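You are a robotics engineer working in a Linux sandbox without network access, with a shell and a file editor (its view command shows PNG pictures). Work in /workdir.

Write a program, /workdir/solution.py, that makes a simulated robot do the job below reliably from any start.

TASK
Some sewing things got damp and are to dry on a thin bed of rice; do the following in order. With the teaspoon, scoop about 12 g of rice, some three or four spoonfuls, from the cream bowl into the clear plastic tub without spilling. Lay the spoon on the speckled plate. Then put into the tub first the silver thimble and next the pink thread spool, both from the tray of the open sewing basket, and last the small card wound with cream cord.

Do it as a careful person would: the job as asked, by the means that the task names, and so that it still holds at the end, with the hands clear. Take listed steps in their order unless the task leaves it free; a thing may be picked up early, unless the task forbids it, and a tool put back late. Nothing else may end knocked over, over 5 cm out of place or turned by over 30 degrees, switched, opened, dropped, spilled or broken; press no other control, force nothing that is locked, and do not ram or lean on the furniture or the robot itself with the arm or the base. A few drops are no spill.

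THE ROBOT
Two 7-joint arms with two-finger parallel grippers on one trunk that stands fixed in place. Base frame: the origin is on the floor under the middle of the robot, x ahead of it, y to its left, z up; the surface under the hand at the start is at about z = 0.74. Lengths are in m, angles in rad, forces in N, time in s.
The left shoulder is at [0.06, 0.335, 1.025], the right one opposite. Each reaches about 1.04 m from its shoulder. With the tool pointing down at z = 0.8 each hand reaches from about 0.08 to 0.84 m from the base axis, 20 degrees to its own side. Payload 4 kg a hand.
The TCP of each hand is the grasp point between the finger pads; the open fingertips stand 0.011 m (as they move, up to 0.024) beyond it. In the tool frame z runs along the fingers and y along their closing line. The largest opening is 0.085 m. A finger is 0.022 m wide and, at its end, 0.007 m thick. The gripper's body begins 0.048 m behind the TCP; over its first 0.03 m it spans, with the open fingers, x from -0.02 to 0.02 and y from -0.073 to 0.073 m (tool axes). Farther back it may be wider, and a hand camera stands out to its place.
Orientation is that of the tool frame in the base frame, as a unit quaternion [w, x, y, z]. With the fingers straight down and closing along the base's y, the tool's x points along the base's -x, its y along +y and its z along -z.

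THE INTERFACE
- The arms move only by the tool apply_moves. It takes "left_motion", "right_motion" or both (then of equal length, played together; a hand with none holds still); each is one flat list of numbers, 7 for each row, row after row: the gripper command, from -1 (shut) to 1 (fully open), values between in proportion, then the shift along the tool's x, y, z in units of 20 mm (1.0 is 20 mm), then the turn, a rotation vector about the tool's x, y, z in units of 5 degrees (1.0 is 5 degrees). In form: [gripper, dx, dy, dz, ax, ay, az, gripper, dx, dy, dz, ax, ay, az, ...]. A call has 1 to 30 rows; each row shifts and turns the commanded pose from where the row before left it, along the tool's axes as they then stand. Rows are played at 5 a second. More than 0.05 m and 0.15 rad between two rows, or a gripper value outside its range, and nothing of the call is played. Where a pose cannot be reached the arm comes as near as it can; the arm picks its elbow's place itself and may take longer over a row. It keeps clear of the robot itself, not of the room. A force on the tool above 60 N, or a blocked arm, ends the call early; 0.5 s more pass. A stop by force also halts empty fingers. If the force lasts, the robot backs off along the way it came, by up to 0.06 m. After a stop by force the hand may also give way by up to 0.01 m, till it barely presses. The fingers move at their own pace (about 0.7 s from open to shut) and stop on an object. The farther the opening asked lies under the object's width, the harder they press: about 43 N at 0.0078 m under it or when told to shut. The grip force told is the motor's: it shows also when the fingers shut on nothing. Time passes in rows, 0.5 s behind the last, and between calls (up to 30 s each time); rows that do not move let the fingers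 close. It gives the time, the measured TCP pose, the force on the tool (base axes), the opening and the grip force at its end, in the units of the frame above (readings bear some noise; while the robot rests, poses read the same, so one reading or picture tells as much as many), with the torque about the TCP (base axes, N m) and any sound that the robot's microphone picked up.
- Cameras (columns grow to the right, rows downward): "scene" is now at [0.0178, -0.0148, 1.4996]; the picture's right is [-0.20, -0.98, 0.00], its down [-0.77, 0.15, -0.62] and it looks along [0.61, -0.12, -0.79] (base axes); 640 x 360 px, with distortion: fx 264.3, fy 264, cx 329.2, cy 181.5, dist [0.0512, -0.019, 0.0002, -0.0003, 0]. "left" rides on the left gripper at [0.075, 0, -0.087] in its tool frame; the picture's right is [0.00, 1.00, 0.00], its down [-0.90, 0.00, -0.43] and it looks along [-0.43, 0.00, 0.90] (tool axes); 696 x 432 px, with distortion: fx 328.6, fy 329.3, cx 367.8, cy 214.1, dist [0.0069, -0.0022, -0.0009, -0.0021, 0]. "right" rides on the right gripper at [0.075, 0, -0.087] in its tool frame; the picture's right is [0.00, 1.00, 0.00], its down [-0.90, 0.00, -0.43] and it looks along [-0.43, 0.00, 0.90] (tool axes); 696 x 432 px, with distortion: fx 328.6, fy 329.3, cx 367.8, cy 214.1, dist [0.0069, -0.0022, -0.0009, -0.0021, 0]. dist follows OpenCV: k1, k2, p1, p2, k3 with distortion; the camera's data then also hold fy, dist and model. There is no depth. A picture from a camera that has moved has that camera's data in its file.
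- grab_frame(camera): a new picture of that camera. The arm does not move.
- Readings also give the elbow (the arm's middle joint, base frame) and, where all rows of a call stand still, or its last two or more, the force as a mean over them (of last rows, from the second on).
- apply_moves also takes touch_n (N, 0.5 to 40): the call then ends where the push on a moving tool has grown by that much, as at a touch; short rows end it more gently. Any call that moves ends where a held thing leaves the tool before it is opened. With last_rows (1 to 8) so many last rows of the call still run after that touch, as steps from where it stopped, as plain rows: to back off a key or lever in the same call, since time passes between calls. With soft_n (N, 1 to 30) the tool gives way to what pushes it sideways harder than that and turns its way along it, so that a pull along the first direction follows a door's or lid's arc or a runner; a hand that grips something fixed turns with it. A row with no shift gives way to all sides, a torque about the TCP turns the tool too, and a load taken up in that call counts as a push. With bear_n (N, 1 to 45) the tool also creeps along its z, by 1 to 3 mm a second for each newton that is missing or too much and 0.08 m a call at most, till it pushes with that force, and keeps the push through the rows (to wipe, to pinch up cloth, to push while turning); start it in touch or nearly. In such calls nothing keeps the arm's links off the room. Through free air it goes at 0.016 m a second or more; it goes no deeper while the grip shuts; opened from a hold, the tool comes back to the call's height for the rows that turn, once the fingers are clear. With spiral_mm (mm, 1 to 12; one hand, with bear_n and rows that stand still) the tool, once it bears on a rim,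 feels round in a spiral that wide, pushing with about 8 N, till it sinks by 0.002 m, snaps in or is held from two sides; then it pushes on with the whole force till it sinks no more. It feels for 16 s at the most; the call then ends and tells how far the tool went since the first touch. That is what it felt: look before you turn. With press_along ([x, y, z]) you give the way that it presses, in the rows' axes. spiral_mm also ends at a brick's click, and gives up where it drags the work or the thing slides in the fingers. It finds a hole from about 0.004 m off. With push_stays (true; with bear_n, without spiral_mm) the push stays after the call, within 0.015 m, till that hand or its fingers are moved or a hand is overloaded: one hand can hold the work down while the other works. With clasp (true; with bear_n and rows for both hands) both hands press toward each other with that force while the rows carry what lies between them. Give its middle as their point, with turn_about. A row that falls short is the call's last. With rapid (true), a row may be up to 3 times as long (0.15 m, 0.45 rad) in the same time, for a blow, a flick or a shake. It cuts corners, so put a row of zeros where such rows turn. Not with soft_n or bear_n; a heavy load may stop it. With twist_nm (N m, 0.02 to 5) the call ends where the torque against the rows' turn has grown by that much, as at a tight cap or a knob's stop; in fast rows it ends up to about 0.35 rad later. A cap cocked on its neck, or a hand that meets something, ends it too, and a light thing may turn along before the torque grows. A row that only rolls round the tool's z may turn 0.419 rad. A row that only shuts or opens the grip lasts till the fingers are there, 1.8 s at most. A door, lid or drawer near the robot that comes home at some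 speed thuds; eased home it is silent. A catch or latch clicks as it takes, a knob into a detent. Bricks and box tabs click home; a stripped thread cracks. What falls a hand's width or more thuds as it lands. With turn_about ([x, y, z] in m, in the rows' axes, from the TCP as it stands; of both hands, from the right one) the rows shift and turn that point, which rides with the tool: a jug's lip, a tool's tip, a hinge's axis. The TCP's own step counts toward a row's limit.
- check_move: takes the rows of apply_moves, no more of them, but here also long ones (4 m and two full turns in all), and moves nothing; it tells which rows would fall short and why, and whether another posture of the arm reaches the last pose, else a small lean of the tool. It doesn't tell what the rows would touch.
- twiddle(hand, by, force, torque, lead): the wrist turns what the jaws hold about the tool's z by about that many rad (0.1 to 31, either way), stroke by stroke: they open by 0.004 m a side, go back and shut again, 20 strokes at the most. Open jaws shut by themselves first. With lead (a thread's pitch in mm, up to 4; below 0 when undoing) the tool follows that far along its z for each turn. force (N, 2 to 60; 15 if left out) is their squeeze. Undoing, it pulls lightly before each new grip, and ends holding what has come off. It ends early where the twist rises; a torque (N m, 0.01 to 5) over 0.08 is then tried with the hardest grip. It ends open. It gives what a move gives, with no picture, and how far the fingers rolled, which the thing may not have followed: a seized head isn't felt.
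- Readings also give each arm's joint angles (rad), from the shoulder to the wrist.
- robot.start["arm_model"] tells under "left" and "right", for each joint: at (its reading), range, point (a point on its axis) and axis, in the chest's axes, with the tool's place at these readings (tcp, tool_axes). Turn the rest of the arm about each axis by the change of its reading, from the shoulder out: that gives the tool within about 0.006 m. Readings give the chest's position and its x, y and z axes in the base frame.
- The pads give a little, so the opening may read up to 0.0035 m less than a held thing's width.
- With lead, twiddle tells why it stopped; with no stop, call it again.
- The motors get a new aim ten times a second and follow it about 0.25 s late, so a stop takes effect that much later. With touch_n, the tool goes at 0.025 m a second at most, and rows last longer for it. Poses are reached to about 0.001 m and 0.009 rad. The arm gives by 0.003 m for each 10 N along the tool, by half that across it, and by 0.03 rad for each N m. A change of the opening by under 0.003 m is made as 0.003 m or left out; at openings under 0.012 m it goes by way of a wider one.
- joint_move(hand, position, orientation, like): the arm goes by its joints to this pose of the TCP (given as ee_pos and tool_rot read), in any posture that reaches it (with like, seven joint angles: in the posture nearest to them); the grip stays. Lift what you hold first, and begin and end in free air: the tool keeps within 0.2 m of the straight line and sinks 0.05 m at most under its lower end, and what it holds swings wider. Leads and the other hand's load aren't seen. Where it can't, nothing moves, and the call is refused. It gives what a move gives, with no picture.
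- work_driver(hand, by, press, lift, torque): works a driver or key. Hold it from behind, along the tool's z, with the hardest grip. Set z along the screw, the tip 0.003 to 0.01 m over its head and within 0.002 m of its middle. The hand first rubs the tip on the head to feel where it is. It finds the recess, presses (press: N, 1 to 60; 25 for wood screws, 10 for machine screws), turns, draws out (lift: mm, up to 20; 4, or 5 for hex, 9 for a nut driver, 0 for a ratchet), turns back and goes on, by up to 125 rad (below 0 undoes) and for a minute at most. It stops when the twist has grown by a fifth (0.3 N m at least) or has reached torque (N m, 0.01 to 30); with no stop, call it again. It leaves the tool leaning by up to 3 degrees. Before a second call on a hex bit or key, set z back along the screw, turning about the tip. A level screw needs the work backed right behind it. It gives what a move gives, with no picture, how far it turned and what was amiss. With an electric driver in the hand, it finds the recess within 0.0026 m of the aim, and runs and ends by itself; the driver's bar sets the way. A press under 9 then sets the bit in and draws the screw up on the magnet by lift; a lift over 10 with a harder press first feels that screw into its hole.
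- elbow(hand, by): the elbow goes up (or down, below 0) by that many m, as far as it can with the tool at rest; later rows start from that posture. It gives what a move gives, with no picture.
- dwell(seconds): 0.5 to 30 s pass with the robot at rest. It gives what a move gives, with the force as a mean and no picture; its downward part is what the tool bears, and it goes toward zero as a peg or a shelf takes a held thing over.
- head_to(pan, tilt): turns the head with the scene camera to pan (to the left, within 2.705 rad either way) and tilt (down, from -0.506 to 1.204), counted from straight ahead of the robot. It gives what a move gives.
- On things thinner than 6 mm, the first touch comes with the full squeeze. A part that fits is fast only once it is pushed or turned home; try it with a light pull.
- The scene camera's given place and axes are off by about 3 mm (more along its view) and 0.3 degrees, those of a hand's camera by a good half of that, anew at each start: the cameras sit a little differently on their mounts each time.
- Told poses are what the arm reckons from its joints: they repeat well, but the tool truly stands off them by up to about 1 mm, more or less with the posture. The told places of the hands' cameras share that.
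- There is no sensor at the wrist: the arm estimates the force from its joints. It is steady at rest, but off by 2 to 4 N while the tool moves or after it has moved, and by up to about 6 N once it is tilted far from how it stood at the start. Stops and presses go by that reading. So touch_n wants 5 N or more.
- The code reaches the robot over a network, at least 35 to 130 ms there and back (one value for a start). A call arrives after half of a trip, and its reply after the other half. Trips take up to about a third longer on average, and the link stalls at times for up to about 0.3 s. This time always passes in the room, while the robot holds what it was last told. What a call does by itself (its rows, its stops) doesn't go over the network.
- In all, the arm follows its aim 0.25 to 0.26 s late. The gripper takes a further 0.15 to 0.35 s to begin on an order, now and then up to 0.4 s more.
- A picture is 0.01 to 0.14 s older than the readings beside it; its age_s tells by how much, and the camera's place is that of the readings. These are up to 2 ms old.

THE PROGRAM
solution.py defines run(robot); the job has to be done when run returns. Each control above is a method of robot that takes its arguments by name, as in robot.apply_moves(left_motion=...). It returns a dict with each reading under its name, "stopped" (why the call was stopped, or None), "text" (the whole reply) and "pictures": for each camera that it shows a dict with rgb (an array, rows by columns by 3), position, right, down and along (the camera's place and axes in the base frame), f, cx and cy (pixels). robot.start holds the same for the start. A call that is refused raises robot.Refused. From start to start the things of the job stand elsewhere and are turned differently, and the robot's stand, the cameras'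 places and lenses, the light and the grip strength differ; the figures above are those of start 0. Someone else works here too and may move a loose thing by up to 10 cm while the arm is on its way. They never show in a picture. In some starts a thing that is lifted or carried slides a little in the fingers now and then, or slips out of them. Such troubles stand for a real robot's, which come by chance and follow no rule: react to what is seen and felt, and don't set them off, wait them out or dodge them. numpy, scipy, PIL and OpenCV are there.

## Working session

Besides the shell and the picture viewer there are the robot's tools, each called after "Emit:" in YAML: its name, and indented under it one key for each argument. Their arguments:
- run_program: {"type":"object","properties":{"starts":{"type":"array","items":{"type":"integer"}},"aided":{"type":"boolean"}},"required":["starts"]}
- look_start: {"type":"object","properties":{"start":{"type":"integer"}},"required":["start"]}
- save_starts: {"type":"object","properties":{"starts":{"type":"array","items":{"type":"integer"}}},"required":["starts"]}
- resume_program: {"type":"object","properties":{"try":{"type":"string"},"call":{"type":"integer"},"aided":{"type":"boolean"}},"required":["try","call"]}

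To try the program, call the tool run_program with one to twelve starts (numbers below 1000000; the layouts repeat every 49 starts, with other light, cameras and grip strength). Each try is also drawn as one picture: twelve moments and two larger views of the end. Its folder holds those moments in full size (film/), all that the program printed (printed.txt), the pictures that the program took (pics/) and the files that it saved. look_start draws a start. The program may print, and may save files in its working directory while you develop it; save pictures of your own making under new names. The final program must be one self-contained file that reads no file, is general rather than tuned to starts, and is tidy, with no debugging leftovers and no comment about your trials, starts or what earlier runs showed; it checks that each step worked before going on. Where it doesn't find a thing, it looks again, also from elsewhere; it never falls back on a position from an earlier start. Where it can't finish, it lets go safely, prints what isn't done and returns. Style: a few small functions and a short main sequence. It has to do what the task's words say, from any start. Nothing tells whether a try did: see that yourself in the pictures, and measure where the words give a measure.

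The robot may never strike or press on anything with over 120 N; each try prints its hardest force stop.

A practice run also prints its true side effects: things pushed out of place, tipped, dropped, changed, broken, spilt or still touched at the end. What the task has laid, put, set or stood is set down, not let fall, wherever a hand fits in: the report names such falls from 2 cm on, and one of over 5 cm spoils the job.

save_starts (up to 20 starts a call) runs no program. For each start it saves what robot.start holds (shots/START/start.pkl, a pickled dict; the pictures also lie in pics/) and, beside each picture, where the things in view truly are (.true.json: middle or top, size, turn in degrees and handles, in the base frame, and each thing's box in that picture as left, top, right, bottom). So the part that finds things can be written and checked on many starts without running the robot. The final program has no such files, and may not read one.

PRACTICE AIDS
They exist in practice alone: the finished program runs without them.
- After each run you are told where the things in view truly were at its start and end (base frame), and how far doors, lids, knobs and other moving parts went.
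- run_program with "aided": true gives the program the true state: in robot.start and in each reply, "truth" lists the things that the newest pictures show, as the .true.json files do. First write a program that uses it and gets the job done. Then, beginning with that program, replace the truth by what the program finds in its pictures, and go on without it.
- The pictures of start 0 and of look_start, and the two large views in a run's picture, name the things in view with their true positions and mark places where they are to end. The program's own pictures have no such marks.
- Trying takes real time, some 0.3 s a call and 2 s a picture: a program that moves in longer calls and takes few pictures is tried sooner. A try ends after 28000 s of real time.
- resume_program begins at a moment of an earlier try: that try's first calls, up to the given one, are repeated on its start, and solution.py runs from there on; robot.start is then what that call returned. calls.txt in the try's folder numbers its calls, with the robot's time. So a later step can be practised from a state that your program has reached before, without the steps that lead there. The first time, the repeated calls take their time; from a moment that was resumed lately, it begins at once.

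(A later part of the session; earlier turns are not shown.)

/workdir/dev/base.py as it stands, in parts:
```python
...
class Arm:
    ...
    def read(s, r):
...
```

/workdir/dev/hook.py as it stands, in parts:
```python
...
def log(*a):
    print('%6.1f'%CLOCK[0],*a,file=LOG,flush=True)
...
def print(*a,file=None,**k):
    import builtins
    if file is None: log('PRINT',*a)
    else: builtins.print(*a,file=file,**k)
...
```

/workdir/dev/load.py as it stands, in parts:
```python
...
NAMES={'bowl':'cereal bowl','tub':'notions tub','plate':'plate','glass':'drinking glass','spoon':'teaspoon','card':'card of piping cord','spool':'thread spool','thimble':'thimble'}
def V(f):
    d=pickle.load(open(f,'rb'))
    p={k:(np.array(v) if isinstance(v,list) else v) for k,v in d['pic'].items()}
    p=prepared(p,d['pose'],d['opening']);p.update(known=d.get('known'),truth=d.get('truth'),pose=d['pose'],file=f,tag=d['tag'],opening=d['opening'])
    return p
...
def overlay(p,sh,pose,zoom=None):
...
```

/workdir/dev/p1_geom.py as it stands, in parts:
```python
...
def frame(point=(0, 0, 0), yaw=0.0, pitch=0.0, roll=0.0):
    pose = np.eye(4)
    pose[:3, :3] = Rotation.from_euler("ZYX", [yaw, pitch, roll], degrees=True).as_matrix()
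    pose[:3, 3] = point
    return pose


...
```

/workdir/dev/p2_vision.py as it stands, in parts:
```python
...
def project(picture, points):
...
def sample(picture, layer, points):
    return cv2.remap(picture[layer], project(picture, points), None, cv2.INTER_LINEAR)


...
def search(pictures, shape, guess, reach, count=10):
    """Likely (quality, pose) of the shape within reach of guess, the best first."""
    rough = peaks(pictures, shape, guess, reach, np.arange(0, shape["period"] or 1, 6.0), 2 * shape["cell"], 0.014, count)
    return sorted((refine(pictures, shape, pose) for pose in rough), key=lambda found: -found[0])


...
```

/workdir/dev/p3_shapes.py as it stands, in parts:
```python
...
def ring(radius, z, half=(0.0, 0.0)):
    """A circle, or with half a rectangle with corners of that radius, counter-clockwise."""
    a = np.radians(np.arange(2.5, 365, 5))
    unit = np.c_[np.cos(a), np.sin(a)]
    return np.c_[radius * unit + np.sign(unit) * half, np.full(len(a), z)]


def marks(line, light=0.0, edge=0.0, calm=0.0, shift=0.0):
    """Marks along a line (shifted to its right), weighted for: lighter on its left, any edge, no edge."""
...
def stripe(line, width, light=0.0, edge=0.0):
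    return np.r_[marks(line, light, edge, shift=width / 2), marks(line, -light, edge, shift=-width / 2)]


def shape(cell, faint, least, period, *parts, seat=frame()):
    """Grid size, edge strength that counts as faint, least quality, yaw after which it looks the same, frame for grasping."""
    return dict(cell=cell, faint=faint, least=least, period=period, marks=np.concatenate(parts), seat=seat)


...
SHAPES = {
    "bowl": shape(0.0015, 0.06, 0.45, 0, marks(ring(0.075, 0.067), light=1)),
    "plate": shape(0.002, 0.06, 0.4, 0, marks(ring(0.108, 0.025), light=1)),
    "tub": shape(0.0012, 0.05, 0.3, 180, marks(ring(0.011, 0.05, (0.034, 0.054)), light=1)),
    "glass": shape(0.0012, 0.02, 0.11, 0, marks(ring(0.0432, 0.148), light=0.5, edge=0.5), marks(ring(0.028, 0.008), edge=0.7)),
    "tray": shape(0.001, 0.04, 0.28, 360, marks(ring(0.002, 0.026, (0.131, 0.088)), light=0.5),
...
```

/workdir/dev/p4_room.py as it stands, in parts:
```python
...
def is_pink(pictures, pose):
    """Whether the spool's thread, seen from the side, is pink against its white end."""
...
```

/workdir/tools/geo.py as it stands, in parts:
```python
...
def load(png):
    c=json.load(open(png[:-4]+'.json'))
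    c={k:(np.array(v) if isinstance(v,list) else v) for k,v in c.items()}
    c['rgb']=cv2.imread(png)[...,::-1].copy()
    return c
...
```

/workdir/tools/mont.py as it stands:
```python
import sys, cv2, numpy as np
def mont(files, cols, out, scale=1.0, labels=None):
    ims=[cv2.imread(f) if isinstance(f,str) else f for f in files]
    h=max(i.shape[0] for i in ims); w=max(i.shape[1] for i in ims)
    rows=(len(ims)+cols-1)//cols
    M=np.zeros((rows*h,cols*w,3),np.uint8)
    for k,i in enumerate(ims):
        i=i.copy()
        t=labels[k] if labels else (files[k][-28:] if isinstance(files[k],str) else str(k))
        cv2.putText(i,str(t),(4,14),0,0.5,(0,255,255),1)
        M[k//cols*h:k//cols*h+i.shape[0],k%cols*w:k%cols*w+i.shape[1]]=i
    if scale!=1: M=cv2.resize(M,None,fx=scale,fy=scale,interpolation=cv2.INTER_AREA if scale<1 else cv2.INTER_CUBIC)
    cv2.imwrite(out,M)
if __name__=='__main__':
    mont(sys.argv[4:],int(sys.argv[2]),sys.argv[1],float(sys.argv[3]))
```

Emit:
run_program:
  starts: [66,61,72,73,74,75]
  aided: true

```text
start 66: the program ran to its end; ended at 557 s after 594 calls; force stops 0; side effects: none; picture: runs/038_start66/film.png
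truly, at the start (base frame, m): teaspoon middle [0.363, 0.03, 0.747], turned 16.0 degrees; cereal bowl middle [0.64, -0.2, 0.774], turned 90.0 degrees; notions tub middle [0.82, -0.18, 0.765], turned 90.0 degrees; plate middle [0.546, -0.557, 0.753], turned 167.0 degrees; thread spool middle [0.835, 0.35, 0.825], turned 90.0 degrees; card of piping cord middle [0.567, -0.062, 0.755], turned -142.0 degrees; drinking glass middle [0.455, -0.178, 0.814], turned 90.0 degrees; starch can cap middle [0.548, 0.342, 0.864], turned 100.0 degrees; steam iron middle [0.71, 0.169, 0.863], turned -81.0 degrees; steam iron cord middle [0.478, 0.272, 0.749]; starch can middle [0.548, 0.342, 0.803], turned 100.0 degrees; thread spool middle [0.7, 0.275, 0.825], turned 90.0 degrees; thread spool middle [0.655, 0.362, 0.825], turned 90.0 degrees; steam iron plug middle [0.38, 0.507, 0.875], turned 0.0 degrees; notions tray middle [0.74, 0.319, 0.821], turned 90.0 degrees
truly, at the end (base frame, m): teaspoon middle [0.363, 0.03, 0.747], turned 16.0 degrees; cereal bowl middle [0.64, -0.2, 0.774], turned 90.0 degrees; notions tub middle [0.815, -0.179, 0.765], turned 93.0 degrees; plate middle [0.546, -0.557, 0.753], turned 167.0 degrees; thread spool middle [0.763, 0.326, 0.824], turned 90.0 degrees; card of piping cord middle [0.813, -0.195, 0.759], turned -177.0 degrees; starch can cap middle [0.548, 0.342, 0.864], turned 100.0 degrees; sewing basket lid middle [0.74, 0.461, 0.914], turned to 108.0 degrees (shut 0.0, open 108.0); thread spool middle [0.655, 0.362, 0.825], turned 90.0 degrees; drinking glass middle [0.455, -0.178, 0.814], turned 90.0 degrees; thread spool middle [0.7, 0.275, 0.825], turned 90.0 degrees; starch can middle [0.548, 0.342, 0.803], turned 100.0 degrees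; notions tray middle [0.74, 0.319, 0.821], turned 90.0 degrees; steam iron middle [0.71, 0.169, 0.863], turned -81.0 degrees; steam iron plug middle [0.38, 0.507, 0.875], turned 0.0 degrees; sewing basket middle [0.74, 0.319, 0.784], turned 90.0 degrees
truly, parts that move: sewing basket lid turns from 0 (shut) to 108 (open) degrees: 108 at the start, 108 to 108 on the way, 108 at the end; steam iron heat dial turns from 0 (shut) to 270 (open) degrees: 0 at the start, 0 to 0 on the way, 0 at the end; basket handle turns from -116 (shut) to 116 (open) degrees: 116 at the start, 116 to 116 on the way, 116 at the end

start 61: the program ran to its end; ended at 694 s after 820 calls; force stops 0; side effects: none; picture: runs/038_start61/film.png
truly, at the start (base frame, m): teaspoon middle [0.456, -0.004, 0.747], turned -143.0 degrees; cereal bowl middle [0.64, -0.2, 0.774], turned 90.0 degrees; notions tub middle [0.82, -0.18, 0.765], turned 90.0 degrees; plate middle [0.403, -0.437, 0.753], turned 94.0 degrees; thimble middle [0.775, 0.375, 0.82], turned 90.0 degrees; thread spool middle [0.835, 0.35, 0.825], turned 90.0 degrees; card of piping cord middle [0.6, 0.028, 0.755], turned 110.0 degrees; starch can cap middle [0.548, 0.342, 0.864], turned 100.0 degrees; drinking glass middle [0.455, -0.178, 0.814], turned 90.0 degrees; steam iron middle [0.71, 0.168, 0.863], turned -81.0 degrees; starch can middle [0.548, 0.342, 0.803], turned 100.0 degrees; steam iron cord middle [0.478, 0.272, 0.749]; thread spool middle [0.7, 0.275, 0.825], turned 90.0 degrees; thread spool middle [0.655, 0.362, 0.825], turned 90.0 degrees; notions tray middle [0.74, 0.319, 0.821], turned 90.0 degrees; steam iron plug middle [0.38, 0.507, 0.875], turned 0.0 degrees
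truly, at the end (base frame, m): teaspoon middle [0.456, -0.004, 0.747], turned -143.0 degrees; cereal bowl middle [0.64, -0.2, 0.774], turned 90.0 degrees; notions tub middle [0.819, -0.183, 0.765], turned 90.0 degrees; plate middle [0.403, -0.437, 0.753], turned 94.0 degrees; thimble middle [0.693, -0.129, 0.749], turned 67.0 degrees; thread spool middle [0.711, 0.338, 0.825], turned 95.0 degrees; card of piping cord middle [0.818, -0.197, 0.759], turned -180.0 degrees; starch can cap middle [0.548, 0.342, 0.864], turned 100.0 degrees; sewing basket lid middle [0.74, 0.46, 0.914], turned to 108.0 degrees (shut 0.0, open 108.0); thread spool middle [0.655, 0.362, 0.825], turned 90.0 degrees; drinking glass middle [0.455, -0.178, 0.814], turned 90.0 degrees; thread spool middle [0.7, 0.275, 0.825], turned 90.0 degrees; starch can middle [0.548, 0.342, 0.803], turned 100.0 degrees; notions tray middle [0.74, 0.319, 0.821], turned 90.0 degrees; steam iron middle [0.71, 0.168, 0.863], turned -81.0 degrees; steam iron plug middle [0.38, 0.507, 0.875], turned 0.0 degrees
truly, parts that move: sewing basket lid turns from 0 (shut) to 108 (open) degrees: 108 at the start, 108 to 108 on the way, 108 at the end; steam iron heat dial turns from 0 (shut) to 270 (open) degrees: 0 at the start, 0 to 0 on the way, 0 at the end; basket handle turns from -116 (shut) to 116 (open) degrees: 116 at the start, 116 to 116 on the way, 116 at the end

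start 72: the program ran to its end; ended at 653 s after 782 calls; force stops 0; side effects: none; picture: runs/038_start72/film.png
truly, at the start (base frame, m): teaspoon middle [0.342, -0.073, 0.747], turned -4.0 degrees; cereal bowl middle [0.54, -0.2, 0.774], turned 90.0 degrees; notions tub middle [0.72, -0.18, 0.765], turned 90.0 degrees; plate middle [0.394, -0.479, 0.753], turned -90.0 degrees; thimble middle [0.675, 0.375, 0.82], turned 90.0 degrees; thread spool middle [0.735, 0.35, 0.825], turned 90.0 degrees; card of piping cord middle [0.463, 0.008, 0.755], turned -62.0 degrees; drinking glass middle [0.355, -0.178, 0.814], turned 90.0 degrees; starch can cap middle [0.448, 0.342, 0.864], turned 100.0 degrees; steam iron middle [0.61, 0.169, 0.863], turned -81.0 degrees; thread spool middle [0.6, 0.275, 0.825], turned 90.0 degrees; starch can middle [0.448, 0.342, 0.803], turned 100.0 degrees; thread spool middle [0.555, 0.362, 0.825], turned 90.0 degrees; steam iron cord middle [0.378, 0.272, 0.749]; notions tray middle [0.64, 0.319, 0.821], turned 90.0 degrees; sewing basket lid middle [0.64, 0.461, 0.914], turned to 108.0 degrees (shut 0.0, open 108.0)
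truly, at the end (base frame, m): teaspoon middle [0.342, -0.073, 0.747], turned -4.0 degrees; cereal bowl middle [0.54, -0.2, 0.774], turned 90.0 degrees; notions tub middle [0.721, -0.173, 0.765], turned 91.0 degrees; plate middle [0.394, -0.479, 0.753], turned -90.0 degrees; thimble middle [0.532, 0.206, 0.751], turned 115.0 degrees; thread spool middle [0.737, -0.142, 0.759], turned -180.0 degrees; card of piping cord middle [0.657, -0.169, 0.775], turned -165.0 degrees; sewing basket lid middle [0.64, 0.461, 0.914], turned to 108.0 degrees (shut 0.0, open 108.0); starch can cap middle [0.448, 0.342, 0.864], turned 100.0 degrees; thread spool middle [0.555, 0.362, 0.825], turned 90.0 degrees; thread spool middle [0.6, 0.275, 0.825], turned 90.0 degrees; notions tray middle [0.64, 0.319, 0.821], turned 90.0 degrees; elastic roll middle [0.715, 0.272, 0.824], turned 90.0 degrees; steam iron middle [0.61, 0.169, 0.863], turned -81.0 degrees; sewing basket middle [0.64, 0.319, 0.784], turned 90.0 degrees; basket handle middle [0.64, 0.409, 0.772], turned to 116.0 degrees (shut -116.0, open 116.0)
truly, parts that move: sewing basket lid turns from 0 (shut) to 108 (open) degrees: 108 at the start, 108 to 108 on the way, 108 at the end; steam iron heat dial turns from 0 (shut) to 270 (open) degrees: 0 at the start, 0 to 0 on the way, 0 at the end; basket handle turns from -116 (shut) to 116 (open) degrees: 116 at the start, 116 to 116 on the way, 116 at the end

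start 73: the program ran to its end; ended at 589 s after 639 calls; force stops 0; side effects: none; picture: runs/038_start73/film.png
truly, at the start (base frame, m): teaspoon middle [0.296, -0.038, 0.747], turned -20.0 degrees; cereal bowl middle [0.54, -0.2, 0.774], turned 90.0 degrees; notions tub middle [0.72, -0.18, 0.765], turned 90.0 degrees; plate middle [0.413, -0.546, 0.753], turned -112.0 degrees; thimble middle [0.675, 0.375, 0.82], turned 90.0 degrees; thread spool middle [0.735, 0.35, 0.825], turned 90.0 degrees; card of piping cord middle [0.47, 0.019, 0.755], turned 173.0 degrees; starch can cap middle [0.448, 0.342, 0.864], turned 100.0 degrees; steam iron middle [0.61, 0.169, 0.863], turned -81.0 degrees; drinking glass middle [0.355, -0.178, 0.814], turned 90.0 degrees; thread spool middle [0.6, 0.275, 0.825], turned 90.0 degrees; starch can middle [0.448, 0.342, 0.803], turned 100.0 degrees; thread spool middle [0.555, 0.362, 0.825], turned 90.0 degrees; steam iron cord middle [0.378, 0.272, 0.749]; notions tray middle [0.64, 0.319, 0.821], turned 90.0 degrees; elastic roll middle [0.715, 0.272, 0.824], turned 90.0 degrees
truly, at the end (base frame, m): teaspoon middle [0.296, -0.038, 0.747], turned -20.0 degrees; cereal bowl middle [0.544, -0.198, 0.774], turned 89.0 degrees; notions tub middle [0.724, -0.167, 0.765], turned 89.0 degrees; plate middle [0.413, -0.546, 0.753], turned -112.0 degrees; thimble middle [0.712, -0.13, 0.753], turned 81.0 degrees; thread spool middle [0.743, -0.135, 0.759], turned 69.0 degrees; card of piping cord middle [0.646, -0.136, 0.772], turned -164.0 degrees; sewing basket lid middle [0.64, 0.461, 0.914], turned to 108.0 degrees (shut 0.0, open 108.0); starch can cap middle [0.448, 0.342, 0.864], turned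 100.0 degrees; thread spool middle [0.555, 0.362, 0.825], turned 90.0 degrees; thread spool middle [0.6, 0.275, 0.825], turned 90.0 degrees; notions tray middle [0.64, 0.319, 0.821], turned 90.0 degrees; elastic roll middle [0.715, 0.272, 0.824], turned 90.0 degrees; steam iron middle [0.61, 0.169, 0.863], turned -81.0 degrees; sewing basket middle [0.64, 0.319, 0.784], turned 90.0 degrees; drinking glass middle [0.355, -0.178, 0.814], turned 90.0 degrees
truly, parts that move: sewing basket lid turns from 0 (shut) to 108 (open) degrees: 108 at the start, 108 to 108 on the way, 108 at the end; steam iron heat dial turns from 0 (shut) to 270 (open) degrees: 0 at the start, 0 to 0 on the way, 0 at the end; basket handle turns from -116 (shut) to 116 (open) degrees: 116 at the start, 116 to 116 on the way, 116 at the end

start 74: the program ran to its end; ended at 490 s after 549 calls; force stops 0; side effects: none; picture: runs/038_start74/film.png
truly, at the start (base frame, m): teaspoon middle [0.412, -0.031, 0.747], turned 45.0 degrees; cereal bowl middle [0.64, -0.2, 0.774], turned 90.0 degrees; notions tub middle [0.82, -0.18, 0.765], turned 90.0 degrees; plate middle [0.442, -0.474, 0.753], turned 98.0 degrees; thimble middle [0.775, 0.375, 0.82], turned 90.0 degrees; thread spool middle [0.835, 0.35, 0.825], turned 90.0 degrees; card of piping cord middle [0.544, 0.073, 0.755], turned -55.0 degrees; drinking glass middle [0.455, -0.178, 0.814], turned 90.0 degrees; starch can cap middle [0.548, 0.342, 0.864], turned 100.0 degrees; steam iron middle [0.71, 0.169, 0.863], turned -81.0 degrees; steam iron cord middle [0.478, 0.272, 0.749]; starch can middle [0.548, 0.342, 0.803], turned 100.0 degrees; thread spool middle [0.7, 0.275, 0.825], turned 90.0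 degrees; thread spool middle [0.655, 0.362, 0.825], turned 90.0 degrees; steam iron plug middle [0.38, 0.507, 0.875], turned 0.0 degrees; notions tray middle [0.74, 0.319, 0.821], turned 90.0 degrees
truly, at the end (base frame, m): teaspoon middle [0.412, -0.031, 0.747], turned 45.0 degrees; cereal bowl middle [0.64, -0.2, 0.774], turned 90.0 degrees; notions tub middle [0.818, -0.175, 0.765], turned 90.0 degrees; plate middle [0.442, -0.474, 0.753], turned 98.0 degrees; thread spool middle [0.514, 0.018, 0.754], turned 126.0 degrees; card of piping cord middle [0.814, -0.189, 0.759], turned -2.0 degrees; starch can cap middle [0.548, 0.342, 0.864], turned 100.0 degrees; sewing basket lid middle [0.74, 0.461, 0.914], turned to 108.0 degrees (shut 0.0, open 108.0); thread spool middle [0.655, 0.362, 0.825], turned 90.0 degrees; drinking glass middle [0.455, -0.178, 0.814], turned 90.0 degrees; thread spool middle [0.7, 0.275, 0.825], turned 90.0 degrees; starch can middle [0.548, 0.342, 0.803], turned 100.0 degrees; notions tray middle [0.74, 0.319, 0.821], turned 90.0 degrees; steam iron middle [0.71, 0.169, 0.863], turned -81.0 degrees; steam iron plug middle [0.38, 0.507, 0.875], turned 0.0 degrees; sewing basket middle [0.74, 0.319, 0.784], turned 90.0 degrees
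truly, parts that move: sewing basket lid turns from 0 (shut) to 108 (open) degrees: 108 at the start, 108 to 108 on the way, 108 at the end; steam iron heat dial turns from 0 (shut) to 270 (open) degrees: 0 at the start, 0 to 0 on the way, 0 at the end; basket handle turns from -116 (shut) to 116 (open) degrees: 116 at the start, 116 to 116 on the way, 116 at the end

start 75: the program ran to its end; ended at 770 s after 954 calls; force stops 0; side effects: none; picture: runs/038_start75/film.png
truly, at the start (base frame, m): teaspoon middle [0.295, -0.182, 0.747], turned -91.0 degrees; cereal bowl middle [0.59, -0.2, 0.774], turned 90.0 degrees; notions tub middle [0.77, -0.18, 0.765], turned 90.0 degrees; plate middle [0.498, -0.557, 0.753], turned 96.0 degrees; thimble middle [0.725, 0.375, 0.82], turned 90.0 degrees; thread spool middle [0.785, 0.35, 0.825], turned 90.0 degrees; card of piping cord middle [0.467, 0.036, 0.755], turned 173.0 degrees; starch can cap middle [0.498, 0.342, 0.864], turned 100.0 degrees; steam iron middle [0.66, 0.169, 0.863], turned -81.0 degrees; thread spool middle [0.65, 0.275, 0.825], turned 90.0 degrees; starch can middle [0.498, 0.342, 0.803], turned 100.0 degrees; thread spool middle [0.605, 0.362, 0.825], turned 90.0 degrees; steam iron cord middle [0.428, 0.272, 0.749]; notions tray middle [0.69, 0.319, 0.821], turned 90.0 degrees; drinking glass middle [0.405, -0.178, 0.814], turned 90.0 degrees; sewing basket middle [0.69, 0.319, 0.784], turned 90.0 degrees
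truly, at the end (base frame, m): teaspoon middle [0.295, -0.182, 0.747], turned -91.0 degrees; cereal bowl middle [0.59, -0.2, 0.774], turned 90.0 degrees; notions tub middle [0.771, -0.175, 0.765], turned 91.0 degrees; plate middle [0.498, -0.557, 0.753], turned 96.0 degrees; thimble middle [0.571, -0.143, 0.748], turned 43.0 degrees; thread spool middle [0.789, -0.144, 0.758], turned 0.0 degrees; card of piping cord middle [0.693, -0.198, 0.801], turned -179.0 degrees; sewing basket lid middle [0.69, 0.461, 0.914], turned to 108.0 degrees (shut 0.0, open 108.0); starch can cap middle [0.498, 0.342, 0.864], turned 100.0 degrees; thread spool middle [0.605, 0.362, 0.825], turned 90.0 degrees; thread spool middle [0.65, 0.275, 0.825], turned 90.0 degrees; notions tray middle [0.69, 0.319, 0.821], turned 90.0 degrees; drinking glass middle [0.405, -0.178, 0.814], turned 90.0 degrees; starch can middle [0.498, 0.342, 0.803], turned 100.0 degrees; steam iron middle [0.66, 0.169, 0.863], turned -81.0 degrees; elastic roll middle [0.765, 0.272, 0.824], turned 90.0 degrees
truly, parts that move: sewing basket lid turns from 0 (shut) to 108 (open) degrees: 108 at the start, 108 to 108 on the way, 108 at the end; steam iron heat dial turns from 0 (shut) to 270 (open) degrees: 0 at the start, 0 to 0 on the way, 0 at the end; basket handle turns from -116 (shut) to 116 (open) degrees: 116 at the start, 116 to 116 on the way, 116 at the end
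```

```bash
cd /workdir; cat > tools/drops.py <<'E'
import sys,re,glob
for d in sorted(sum([glob.glob(a) for a in sys.argv[1:]],[])):
    out=[];last=None;moved=False
    for l in open(d+'/log.txt'):
        t,_,r=l.strip().partition(' ');r=r.strip();m=None
        if r.startswith('DROP'): m='\n  %s %s'%(t,r[5:]);moved=r.split()[1]
        elif r.startswith('MOVED') and moved and moved in r: m='=>'+re.sub(r'.*-> |yaw \S+ ','',r);moved=False
        elif r.startswith('RESULT'): m='RES '+r.split()[2]
        elif r.startswith('PRINT') and 'slipped' not in r: m='[%s]'%r[6:].replace('Trouble: ','').replace('the ','')[:24]
        elif r.startswith('FIND') and out: m='nf' if 'False' in r else 'F'+re.sub(r' cpu.*|FIND \S+ True| y\S+ tilt \S+','',r)
        elif r.startswith('EXC'): m='EXC'
        if m:
            if m==last: out[-1]+='+'
            else: out.append(m)
            last=m
    print(d.split('start')[1],' '.join(out))
E
python tools/drops.py 'runs/038*' | cut -c1-330
```

```text
61 
  111.9 thimble left (560 235 908) =>(358 277 749) tilt 95 nf F 0.46 lying thimble (-1 4 -1) 
  153.2 thimble right (713 -143 887) =>(693 -129 749) tilt 95 F 0.41 lying thimble (-1 1 -1) [right hand has no room.] nf++ F 0.49 lying thimble (-1 1 -1) [right hand has no room.] nf++++ F 0.30 lying thimble (-123 173 -1) nf++++ F 0.35 lying thimble (-295 -115 -1) nf++++++ [thimble is not to be see] nf+++++ F 0.27 lying thimble
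  431.0 spool left (702 332 923) nf+ =>(711 338 825) tilt 0 nf+++ [spool is not to be seen.] nf+++++ [spool is not to be seen.] nf+++++ [spool is not to be seen.] nf+++++ [spool is not to be seen.] RES False 
  653.7 card right (593 44 806) F 0.85 (-2 0) 2 =>(818 -197 759) tilt 0 RES True
66 
  89.9 thimble left (772 369 879) F 0.25 (-0 1) =>(510 129 750) tilt 0 
  148.7 thimble right (738 -144 876) =>(736 -264 749) tilt 95 nf F 0.72 lying thimble (0 -1 -1) nf [The thimble was set down] RES True F 0.98 (0 3) 
  213.1 spool left (739 324 922) =>(763 326 824) tilt 90 nf++++++ [spool is not to be seen.] nf++++++ [spool is not to be seen.] nf++++++ [spool is not to be seen.] nf++++++ [spool is not to be seen.] nf++++++ [spool is not to be seen.] RES False 
  522.3 card right (623 -60 843) =>(616 -54 755) tilt 0 F 0.80 (0 -0) -0 RES True
72 
  99.1 thimble left (445 209 914) =>(472 211 749) tilt 95 F 0.67 lying thimble (2 0 -1) 
  128.6 thimble right (462 209 816) =>(532 206 751) tilt 176 F 0.27 lying thimble (-135 -287 -3) [right hand has no room.] F 0.38 lying thimble (-247 -275 -3) F 0.29 lying thimble (-130 -284 -3) nf+ F 0.27 lying thimble (-137 -287 -3) [right hand has no room.] nf+++ F 0.42 lying thimble (-248 -268 -3) nf++ F 0.24 lying thimble (
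  304.4 spool left (389 130 923) =>(388 130 755) tilt 0 F 0.97 (-1 -1) 
  333.3 spool right (600 -96 889) =>(610 -95 755) tilt 0 nf F 0.97 (-1 -2) RES True 
  383.3 card right (618 -163 883) =>(657 -169 775) tilt 94 nf+++++++ [card is not to be seen.] nf+++++++ [card is not to be seen.] nf+++++++ [card is not to be seen.] nf+++++++ [card is not to be seen.] nf+++++++ [card is not to be seen.] RES False
73 
  103.3 thimble left (411 179 914) =>(303 184 750) tilt 0 F 0.69 (-0 1) 
  132.2 thimble right (294 185 810) =>(250 185 749) tilt 95 F 0.62 lying thimble (2 1 -1) F 0.77 lying thimble (1 3 0) nf [The thimble was set down] RES True F 0.98 (0 0) 
  232.6 spool left (392 150 855) =>(390 149 755) tilt 0 F 0.98 (-0 2) 
  260.6 spool right (403 128 837) =>(413 126 755) tilt 0 nf++ F 0.93 (-0 1) RES True 
  326.1 card right (625 -136 873) =>(636 -140 755) tilt 0 nf F 0.67 (0 1) 2 F 0.66 (-1 -2) 0 nf+++++++ [card is not to be seen.] nf+++++++ [card is not to be seen.] nf+++++++ [card is not to be seen.] nf+++++++ [card is not to be seen.] RES False
74 
  127.7 thimble right (496 58 841) =>(481 31 750) tilt 0 F 0.60 (1 2) RES True F 0.97 (1 -0) 
  180.9 spool left (403 146 919) =>(409 156 755) tilt 0 F 0.94 (-1 3) 
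  208.2 spool right (534 43 857) =>(514 18 754) tilt 90 nf+++++++ [spool is not to be seen.] nf+++++++ [spool is not to be seen.] nf+++++++ [spool is not to be seen.] nf+++++++ [spool is not to be seen.] RES False 
  437.1 card right (594 4 841) =>(603 -5 755) tilt 0 nf++ F 0.35 (3 -0) 0 RES True
75 
  97.0 thimble left (450 206 913) =>(399 204 751) tilt 0 F 0.58 (-1 -2) 
  151.7 thimble right (714 -145 864) =>(571 -143 748) tilt 95 nf+++++++ [thimble is not to be see] nf+++++++ [thimble is not to be see] nf+++++++ [thimble is not to be see] nf+++++++ [thimble is not to be see] RES False F 0.96 (3 1) 
  373.5 spool left (783 351 903) F 0.97 (3 1) =>(427 188 755) tilt 0 
  422.6 spool right (525 59 859) =>(537 27 754) tilt 90 nf++++ F 0.57 lying spool (-0 -2 -6) nf [The spool was set down, ] RES True 
  502.3 card right (672 -198 889) =>(693 -198 801) tilt 43 nf+++++++ [card is not to be seen.] nf+++++++ [card is not to be seen.] nf+++++++ [card is not to be seen.] nf+++++++ [card is not to be seen.] nf+++++++ [card is not to be seen.] RES False
```

```bash
cd /workdir; cat > dev/t76.py <<'E'
exec(open('/workdir/dev/load.py').read())
def after(run,name,t0):
    """first pictures in which the truth has the thing at rest near t0"""
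    out=[]
    for f in sorted(glob.glob('runs/%s/v*look_for_%s.pkl'%(run,name)),key=lambda f:int(os.path.basename(f)[1:].split('_')[0])):
        d=pickle.load(open(f,'rb'));t=[x for x in d['truth'] or [] if x['name']==NAMES[name] and np.linalg.norm(np.array(x['centre'])*1000-t0)<4]
        if t: out.append(f)
    return out
CASES=[('038_start61','spool',(711,338,825)),('038_start66','spool',(763,326,824)),('038_start74','spool',(514,18,754)),('038_start75','spool',(537,27,754)),
 ('038_start72','thimble',(532,206,751)),('038_start61','thimble',(693,-129,749)),('038_start72','card',(657,-169,775)),('038_start73','card',(646,-136,772)),('038_start75','card',(693,-198,801))]
if __name__=='__main__':
  ims=[];names=[]
  for run,name,t0 in CASES:
    fs=after(run,name,t0)
    for f in fs[:3:2]:
        p=V(f);u,v=project(p,np.array(t0)/1000);r=55 if name!='card' else 110
        ims.append(cv2.resize(cv2.getRectSubPix(p['rgb'][...,::-1].astype(np.uint8),(2*r,2*r),(float(u),float(v))),(240,240),interpolation=cv2.INTER_CUBIC));names.append(run[-2:]+' '+os.path.basename(f)[:4]+' n%d'%len(fs))
  mont(ims,6,'view/s.png',1,names)
E
python dev/t76.py
```

```text
(no output)
```

View /workdir/view/s.png

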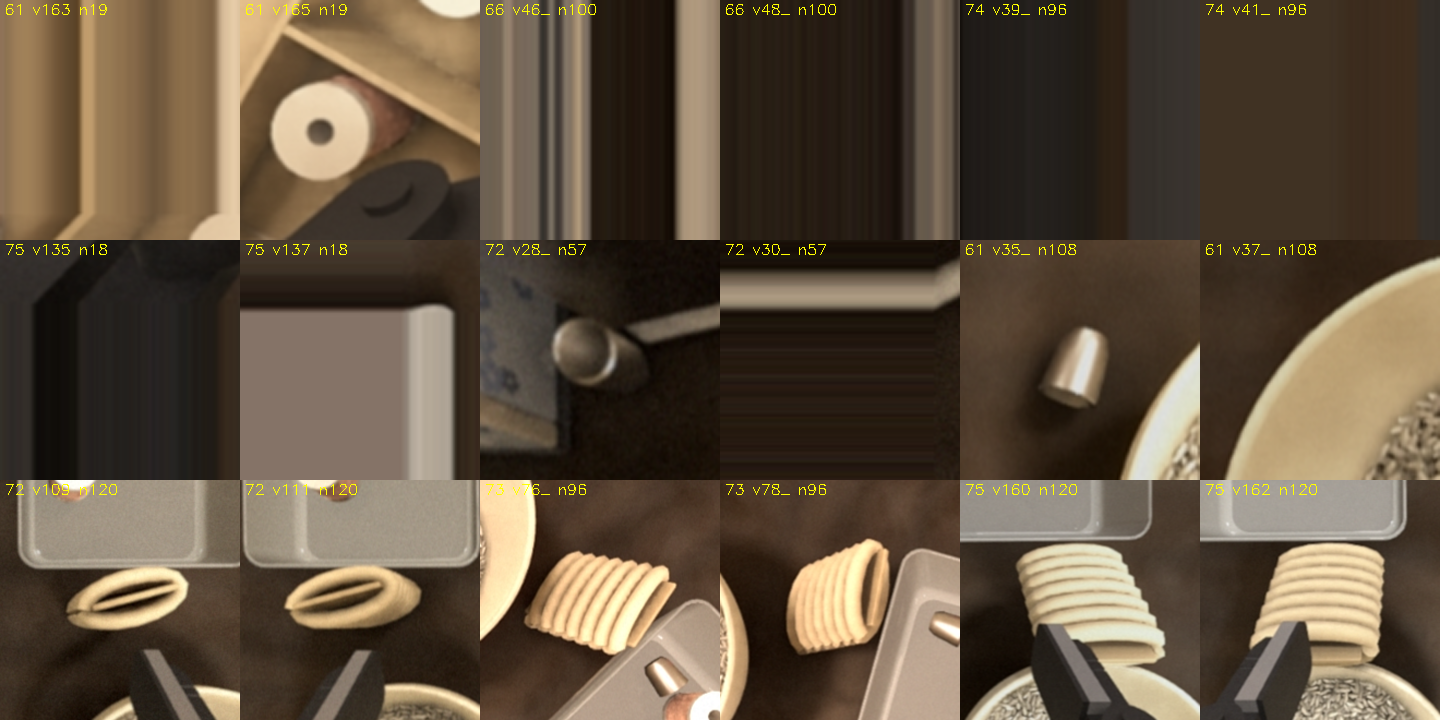

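```bash
cd /workdir; cat > dev/t77.py <<'E'
exec(open('/workdir/dev/t76.py').read().split("if __name__")[0])
ims=[];names=[]
for run,name,t0,look,z in [('038_start61','spool',(711,338,825),'spool',.81),('038_start66','spool',(763,326,824),'lying spool',.81),('038_start74','spool',(514,18,754),'lying spool',.74),('038_start75','spool',(537,27,754),'lying spool',.74),('038_start72','thimble',(532,206,751),'thimble',.74)]:
    fs=sorted(glob.glob('runs/%s/v*look_for_%s.pkl'%(run,name)),key=lambda f:int(os.path.basename(f)[1:].split('_')[0]));ok=set(after(run,name,t0));c=np.array(t0)/1000;k=0
    for i in range(len(fs)-2):
        if (int(os.path.basename(fs[i])[1:].split('_')[0])-int(os.path.basename(min(ok,key=fs.index))[1:].split('_')[0]))<-2: continue
        if (i%3) or not ok&set(fs[i:i+3]): continue
        P=[V(f) for f in fs[i:i+3]]
        seen=[sample(p,'free',c[None,None])[0,0]>.9 for p in P]
        if sum(seen)<1: continue
        q,pose=search(P,SHAPES[look],frame((*c[:2],z)),.01,3)[0]
        print(run[-2:],i,sum(seen),'q %.2f'%q,'dist %.2f'%np.linalg.norm(P[1]['position'][:2]-c[:2]),'h %.2f'%P[1]['position'][2],is_pink(P,pose) if look=='spool' else '')
        if k<2: p=P[int(np.argmax(seen))];ims.append(overlay(p,SHAPES[look],pose,240));names.append('%s %.2f'%(run[-2:],q))
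        k+=1
        if k>=4: break
mont(ims,5,'view/s.png',1,names)
E
OMP_NUM_THREADS=1 python dev/t77.py
```

```text
61 12 1 q 0.96 dist 0.14 h 1.06 False
61 15 2 q 0.98 dist 0.24 h 1.06 True
61 30 1 q 0.96 dist 0.14 h 1.06 False
61 33 2 q 0.98 dist 0.24 h 1.06 True
66 6 3 q 0.00 dist 0.04 h 1.05 
66 12 2 q -0.09 dist 0.23 h 1.06 
66 24 1 q 0.11 dist 0.33 h 0.98 
66 27 2 q 0.09 dist 0.11 h 1.05 
74 12 3 q 0.36 dist 0.24 h 1.01 
74 24 3 q 0.26 dist 0.17 h 1.06 
74 33 1 q 0.56 dist 0.29 h 0.98 
74 36 1 q 0.48 dist 0.26 h 1.01 
75 9 1 q 0.10 dist 0.23 h 0.98 
75 12 2 q 0.23 dist 0.23 h 1.01 
75 15 1 q 0.12 dist 0.23 h 1.06 
75 21 1 q 0.58 dist 0.16 h 1.06 
72 6 2 q 0.12 dist 0.22 h 0.98 
72 9 1 q 0.00 dist 0.31 h 0.98 
72 21 2 q 0.04 dist 0.32 h 1.06 
72 30 2 q 0.20 dist 0.32 h 1.06 
```

View /workdir/view/s.png

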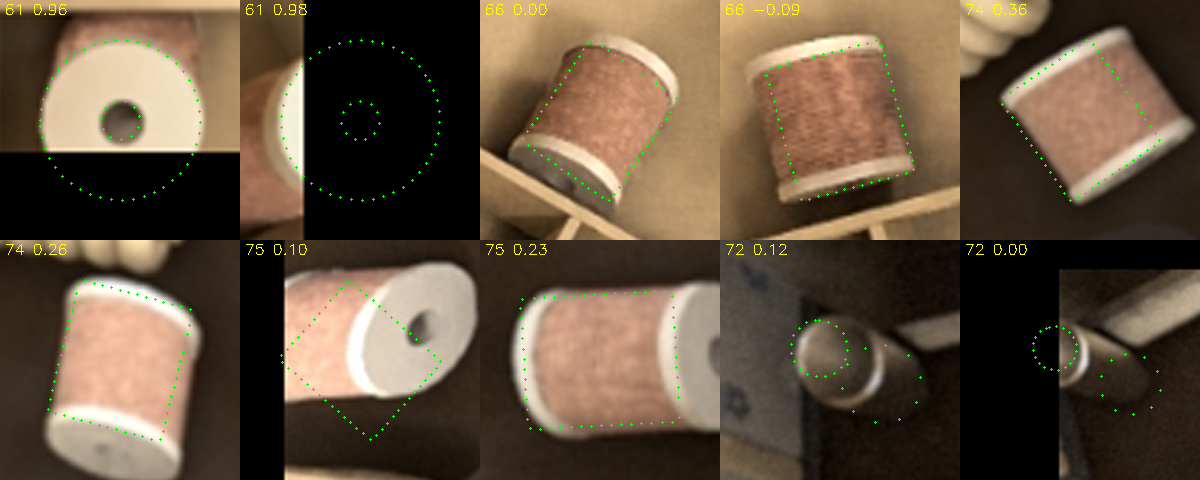

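```bash
cd /workdir; cat > dev/t78.py <<'E'
exec(open('/workdir/dev/t76.py').read().split("if __name__")[0])
a=np.radians(np.arange(25,160,10))
arc=lambda y:np.c_[0.0145*np.cos(a),np.full(len(a),y),0.0145+0.0145*np.sin(a)]
S=frame((0,0,-.005))
M={'old':SHAPES['lying spool'],
 'arcs':shape(.0006,.04,.3,180,stripe(arc(.0137),.0026,1),stripe(arc(-.0137),.0026,1),seat=S),
 'inner':shape(.0006,.04,.3,180,marks(arc(.0125)[::-1],1),marks(arc(-.0125),1),*[marks([(x,-.012,.0145),(x,.012,.0145)],edge=.5) for x in (-.0135,.0135)],seat=S),
 'inner2':shape(.0008,.04,.3,180,marks(arc(.0125)[::-1],1),marks(arc(-.0125),1),marks(arc(.015),edge=.5),marks(arc(-.015),edge=.5),*[marks([(x,-.012,.0145),(x,.012,.0145)],edge=.5) for x in (-.0135,.0135)],seat=S)}
T={'up':shape(.0008,.02,.3,0,marks(ring(.009,.021),edge=1),marks(ring(.0035,.021),calm=.5)),'norm':SHAPES['thimble']}
for run,name,t0,MM,z in [('038_start66','spool',(763,326,824),M,.81),('038_start74','spool',(514,18,754),M,.74),('038_start75','spool',(537,27,754),M,.74),('038_start72','thimble',(532,206,751),T,.74)]:
    fs=sorted(glob.glob('runs/%s/v*look_for_%s.pkl'%(run,name)),key=lambda f:int(os.path.basename(f)[1:].split('_')[0]));ok=set(after(run,name,t0));c=np.array(t0)/1000;k=0
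    for i in range(0,len(fs)-2,3):
        if not ok&set(fs[i:i+3]): continue
        P=[V(f) for f in fs[i:i+3]]
        seen=[sample(p,'free',c[None,None])[0,0]>.9 for p in P]
        if sum(seen)<2: continue
        o=[]
        for key,sh in MM.items():
            r=search(P,sh,frame((*c[:2],z)),.2);d=[np.linalg.norm(p[:2,3]-c[:2]) for q,p in r]
            tr=[(q,x) for (q,p),x in zip(r,d) if x<.006]
            o.append('%s %.2f(%.0f)/%.2f'%(key,*((tr[0][0],tr[0][1]*1000) if tr else (0,0)),max(q for (q,p),x in zip(r,d) if x>.02)))
        print(run[-2:],i,sum(seen),'dist %.2f'%np.linalg.norm(P[1]['position'][:2]-c[:2]),*o)
        k+=1
        if k>=4: break
E
OMP_NUM_THREADS=1 python dev/t78.py
```

```text
66 6 3 dist 0.04 old 0.00(0)/0.17 arcs 0.65(1)/0.19 inner 0.40(2)/0.13 inner2 0.00(0)/0.20
66 12 2 dist 0.23 old 0.00(0)/0.19 arcs 0.64(2)/0.02 inner 0.13(2)/0.36 inner2 0.00(0)/0.16
66 27 2 dist 0.11 old 0.00(0)/0.15 arcs 0.75(1)/0.24 inner 0.42(2)/0.11 inner2 0.00(0)/0.18
66 45 2 dist 0.11 old 0.00(0)/0.27 arcs 0.59(1)/0.25 inner 0.42(2)/0.13 inner2 0.00(0)/0.23
74 12 3 dist 0.24 old 0.16(2)/0.15 arcs 0.37(2)/0.18 inner 0.00(0)/0.14 inner2 0.00(0)/0.12
74 24 3 dist 0.17 old 0.26(5)/0.27 arcs 0.34(2)/0.06 inner 0.00(0)/0.11 inner2 0.00(0)/0.14
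74 39 2 dist 0.29 old 0.46(5)/0.45 arcs 0.22(2)/0.03 inner 0.00(0)/0.17 inner2 0.00(0)/0.11
74 48 3 dist 0.17 old 0.27(5)/0.23 arcs 0.35(3)/0.09 inner 0.00(0)/0.10 inner2 0.00(0)/0.15
75 12 2 dist 0.23 old 0.00(0)/0.19 arcs 0.00(0)/0.30 inner 0.22(2)/0.07 inner2 0.00(0)/0.21
72 6 2 dist 0.22 up 0.38(1)/0.01 norm 0.12(3)/0.14
72 21 2 dist 0.32 up 0.25(2)/0.16 norm 0.04(2)/0.00
72 30 2 dist 0.32 up 0.07(2)/0.05 norm 0.20(2)/0.02
72 36 3 dist 0.15 up 0.29(2)/0.10 norm 0.03(3)/0.00
```

```bash
cd /workdir; python - <<'E'
s=open('dev/t78.py').read()
i=s.index("M={");j=s.index("T={")
s=s[:i]+'''sides=lambda w:[marks([(x,-.012,.0145),(x,.012,.0145)],edge=w) for x in (-.0142,.0142)]
M={'arcs':shape(.0006,.04,.3,180,stripe(arc(.0137),.0026,1),stripe(arc(-.0137),.0026,1),seat=S),
 'a.02':shape(.0006,.02,.3,180,stripe(arc(.0137),.0026,1),stripe(arc(-.0137),.0026,1),seat=S),
 'a.02w':shape(.0007,.02,.3,180,stripe(arc(.0137),.003,1),stripe(arc(-.0137),.003,1),seat=S),
 'sides':shape(.0006,.02,.3,180,stripe(arc(.0137),.0026,1),stripe(arc(-.0137),.0026,1),*sides(.7),seat=S)}
'''+s[j:]
s=s.replace(",('038_start72','thimble',(532,206,751),T,.74)","")
open('dev/t78.py','w').write(s)
E
OMP_NUM_THREADS=1 python dev/t78.py
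```

```text
66 6 3 dist 0.04 arcs 0.65(1)/0.19 a.02 0.71(1)/0.20 a.02w 0.81(2)/0.35 sides 0.55(2)/0.12
66 12 2 dist 0.23 arcs 0.64(2)/0.02 a.02 0.71(2)/0.07 a.02w 0.90(1)/0.14 sides 0.42(2)/0.14
66 27 2 dist 0.11 arcs 0.75(1)/0.24 a.02 0.81(1)/0.29 a.02w 0.88(1)/0.47 sides 0.59(1)/0.11
66 45 2 dist 0.11 arcs 0.59(1)/0.25 a.02 0.68(2)/0.27 a.02w 0.78(2)/0.40 sides 0.52(2)/0.10
74 12 3 dist 0.24 arcs 0.37(2)/0.18 a.02 0.26(3)/0.15 a.02w 0.00(0)/0.33 sides 0.27(2)/0.07
74 24 3 dist 0.17 arcs 0.34(2)/0.06 a.02 0.42(3)/0.14 a.02w 0.60(1)/0.32 sides 0.39(1)/0.11
74 39 2 dist 0.29 arcs 0.22(2)/0.03 a.02 0.00(0)/0.02 a.02w 0.69(5)/0.12 sides 0.31(5)/0.06
74 48 3 dist 0.17 arcs 0.35(3)/0.09 a.02 0.40(3)/0.15 a.02w 0.66(3)/0.24 sides 0.38(1)/0.16
75 12 2 dist 0.23 arcs 0.00(0)/0.30 a.02 0.00(0)/0.34 a.02w 0.00(0)/0.54 sides 0.36(2)/0.01
```

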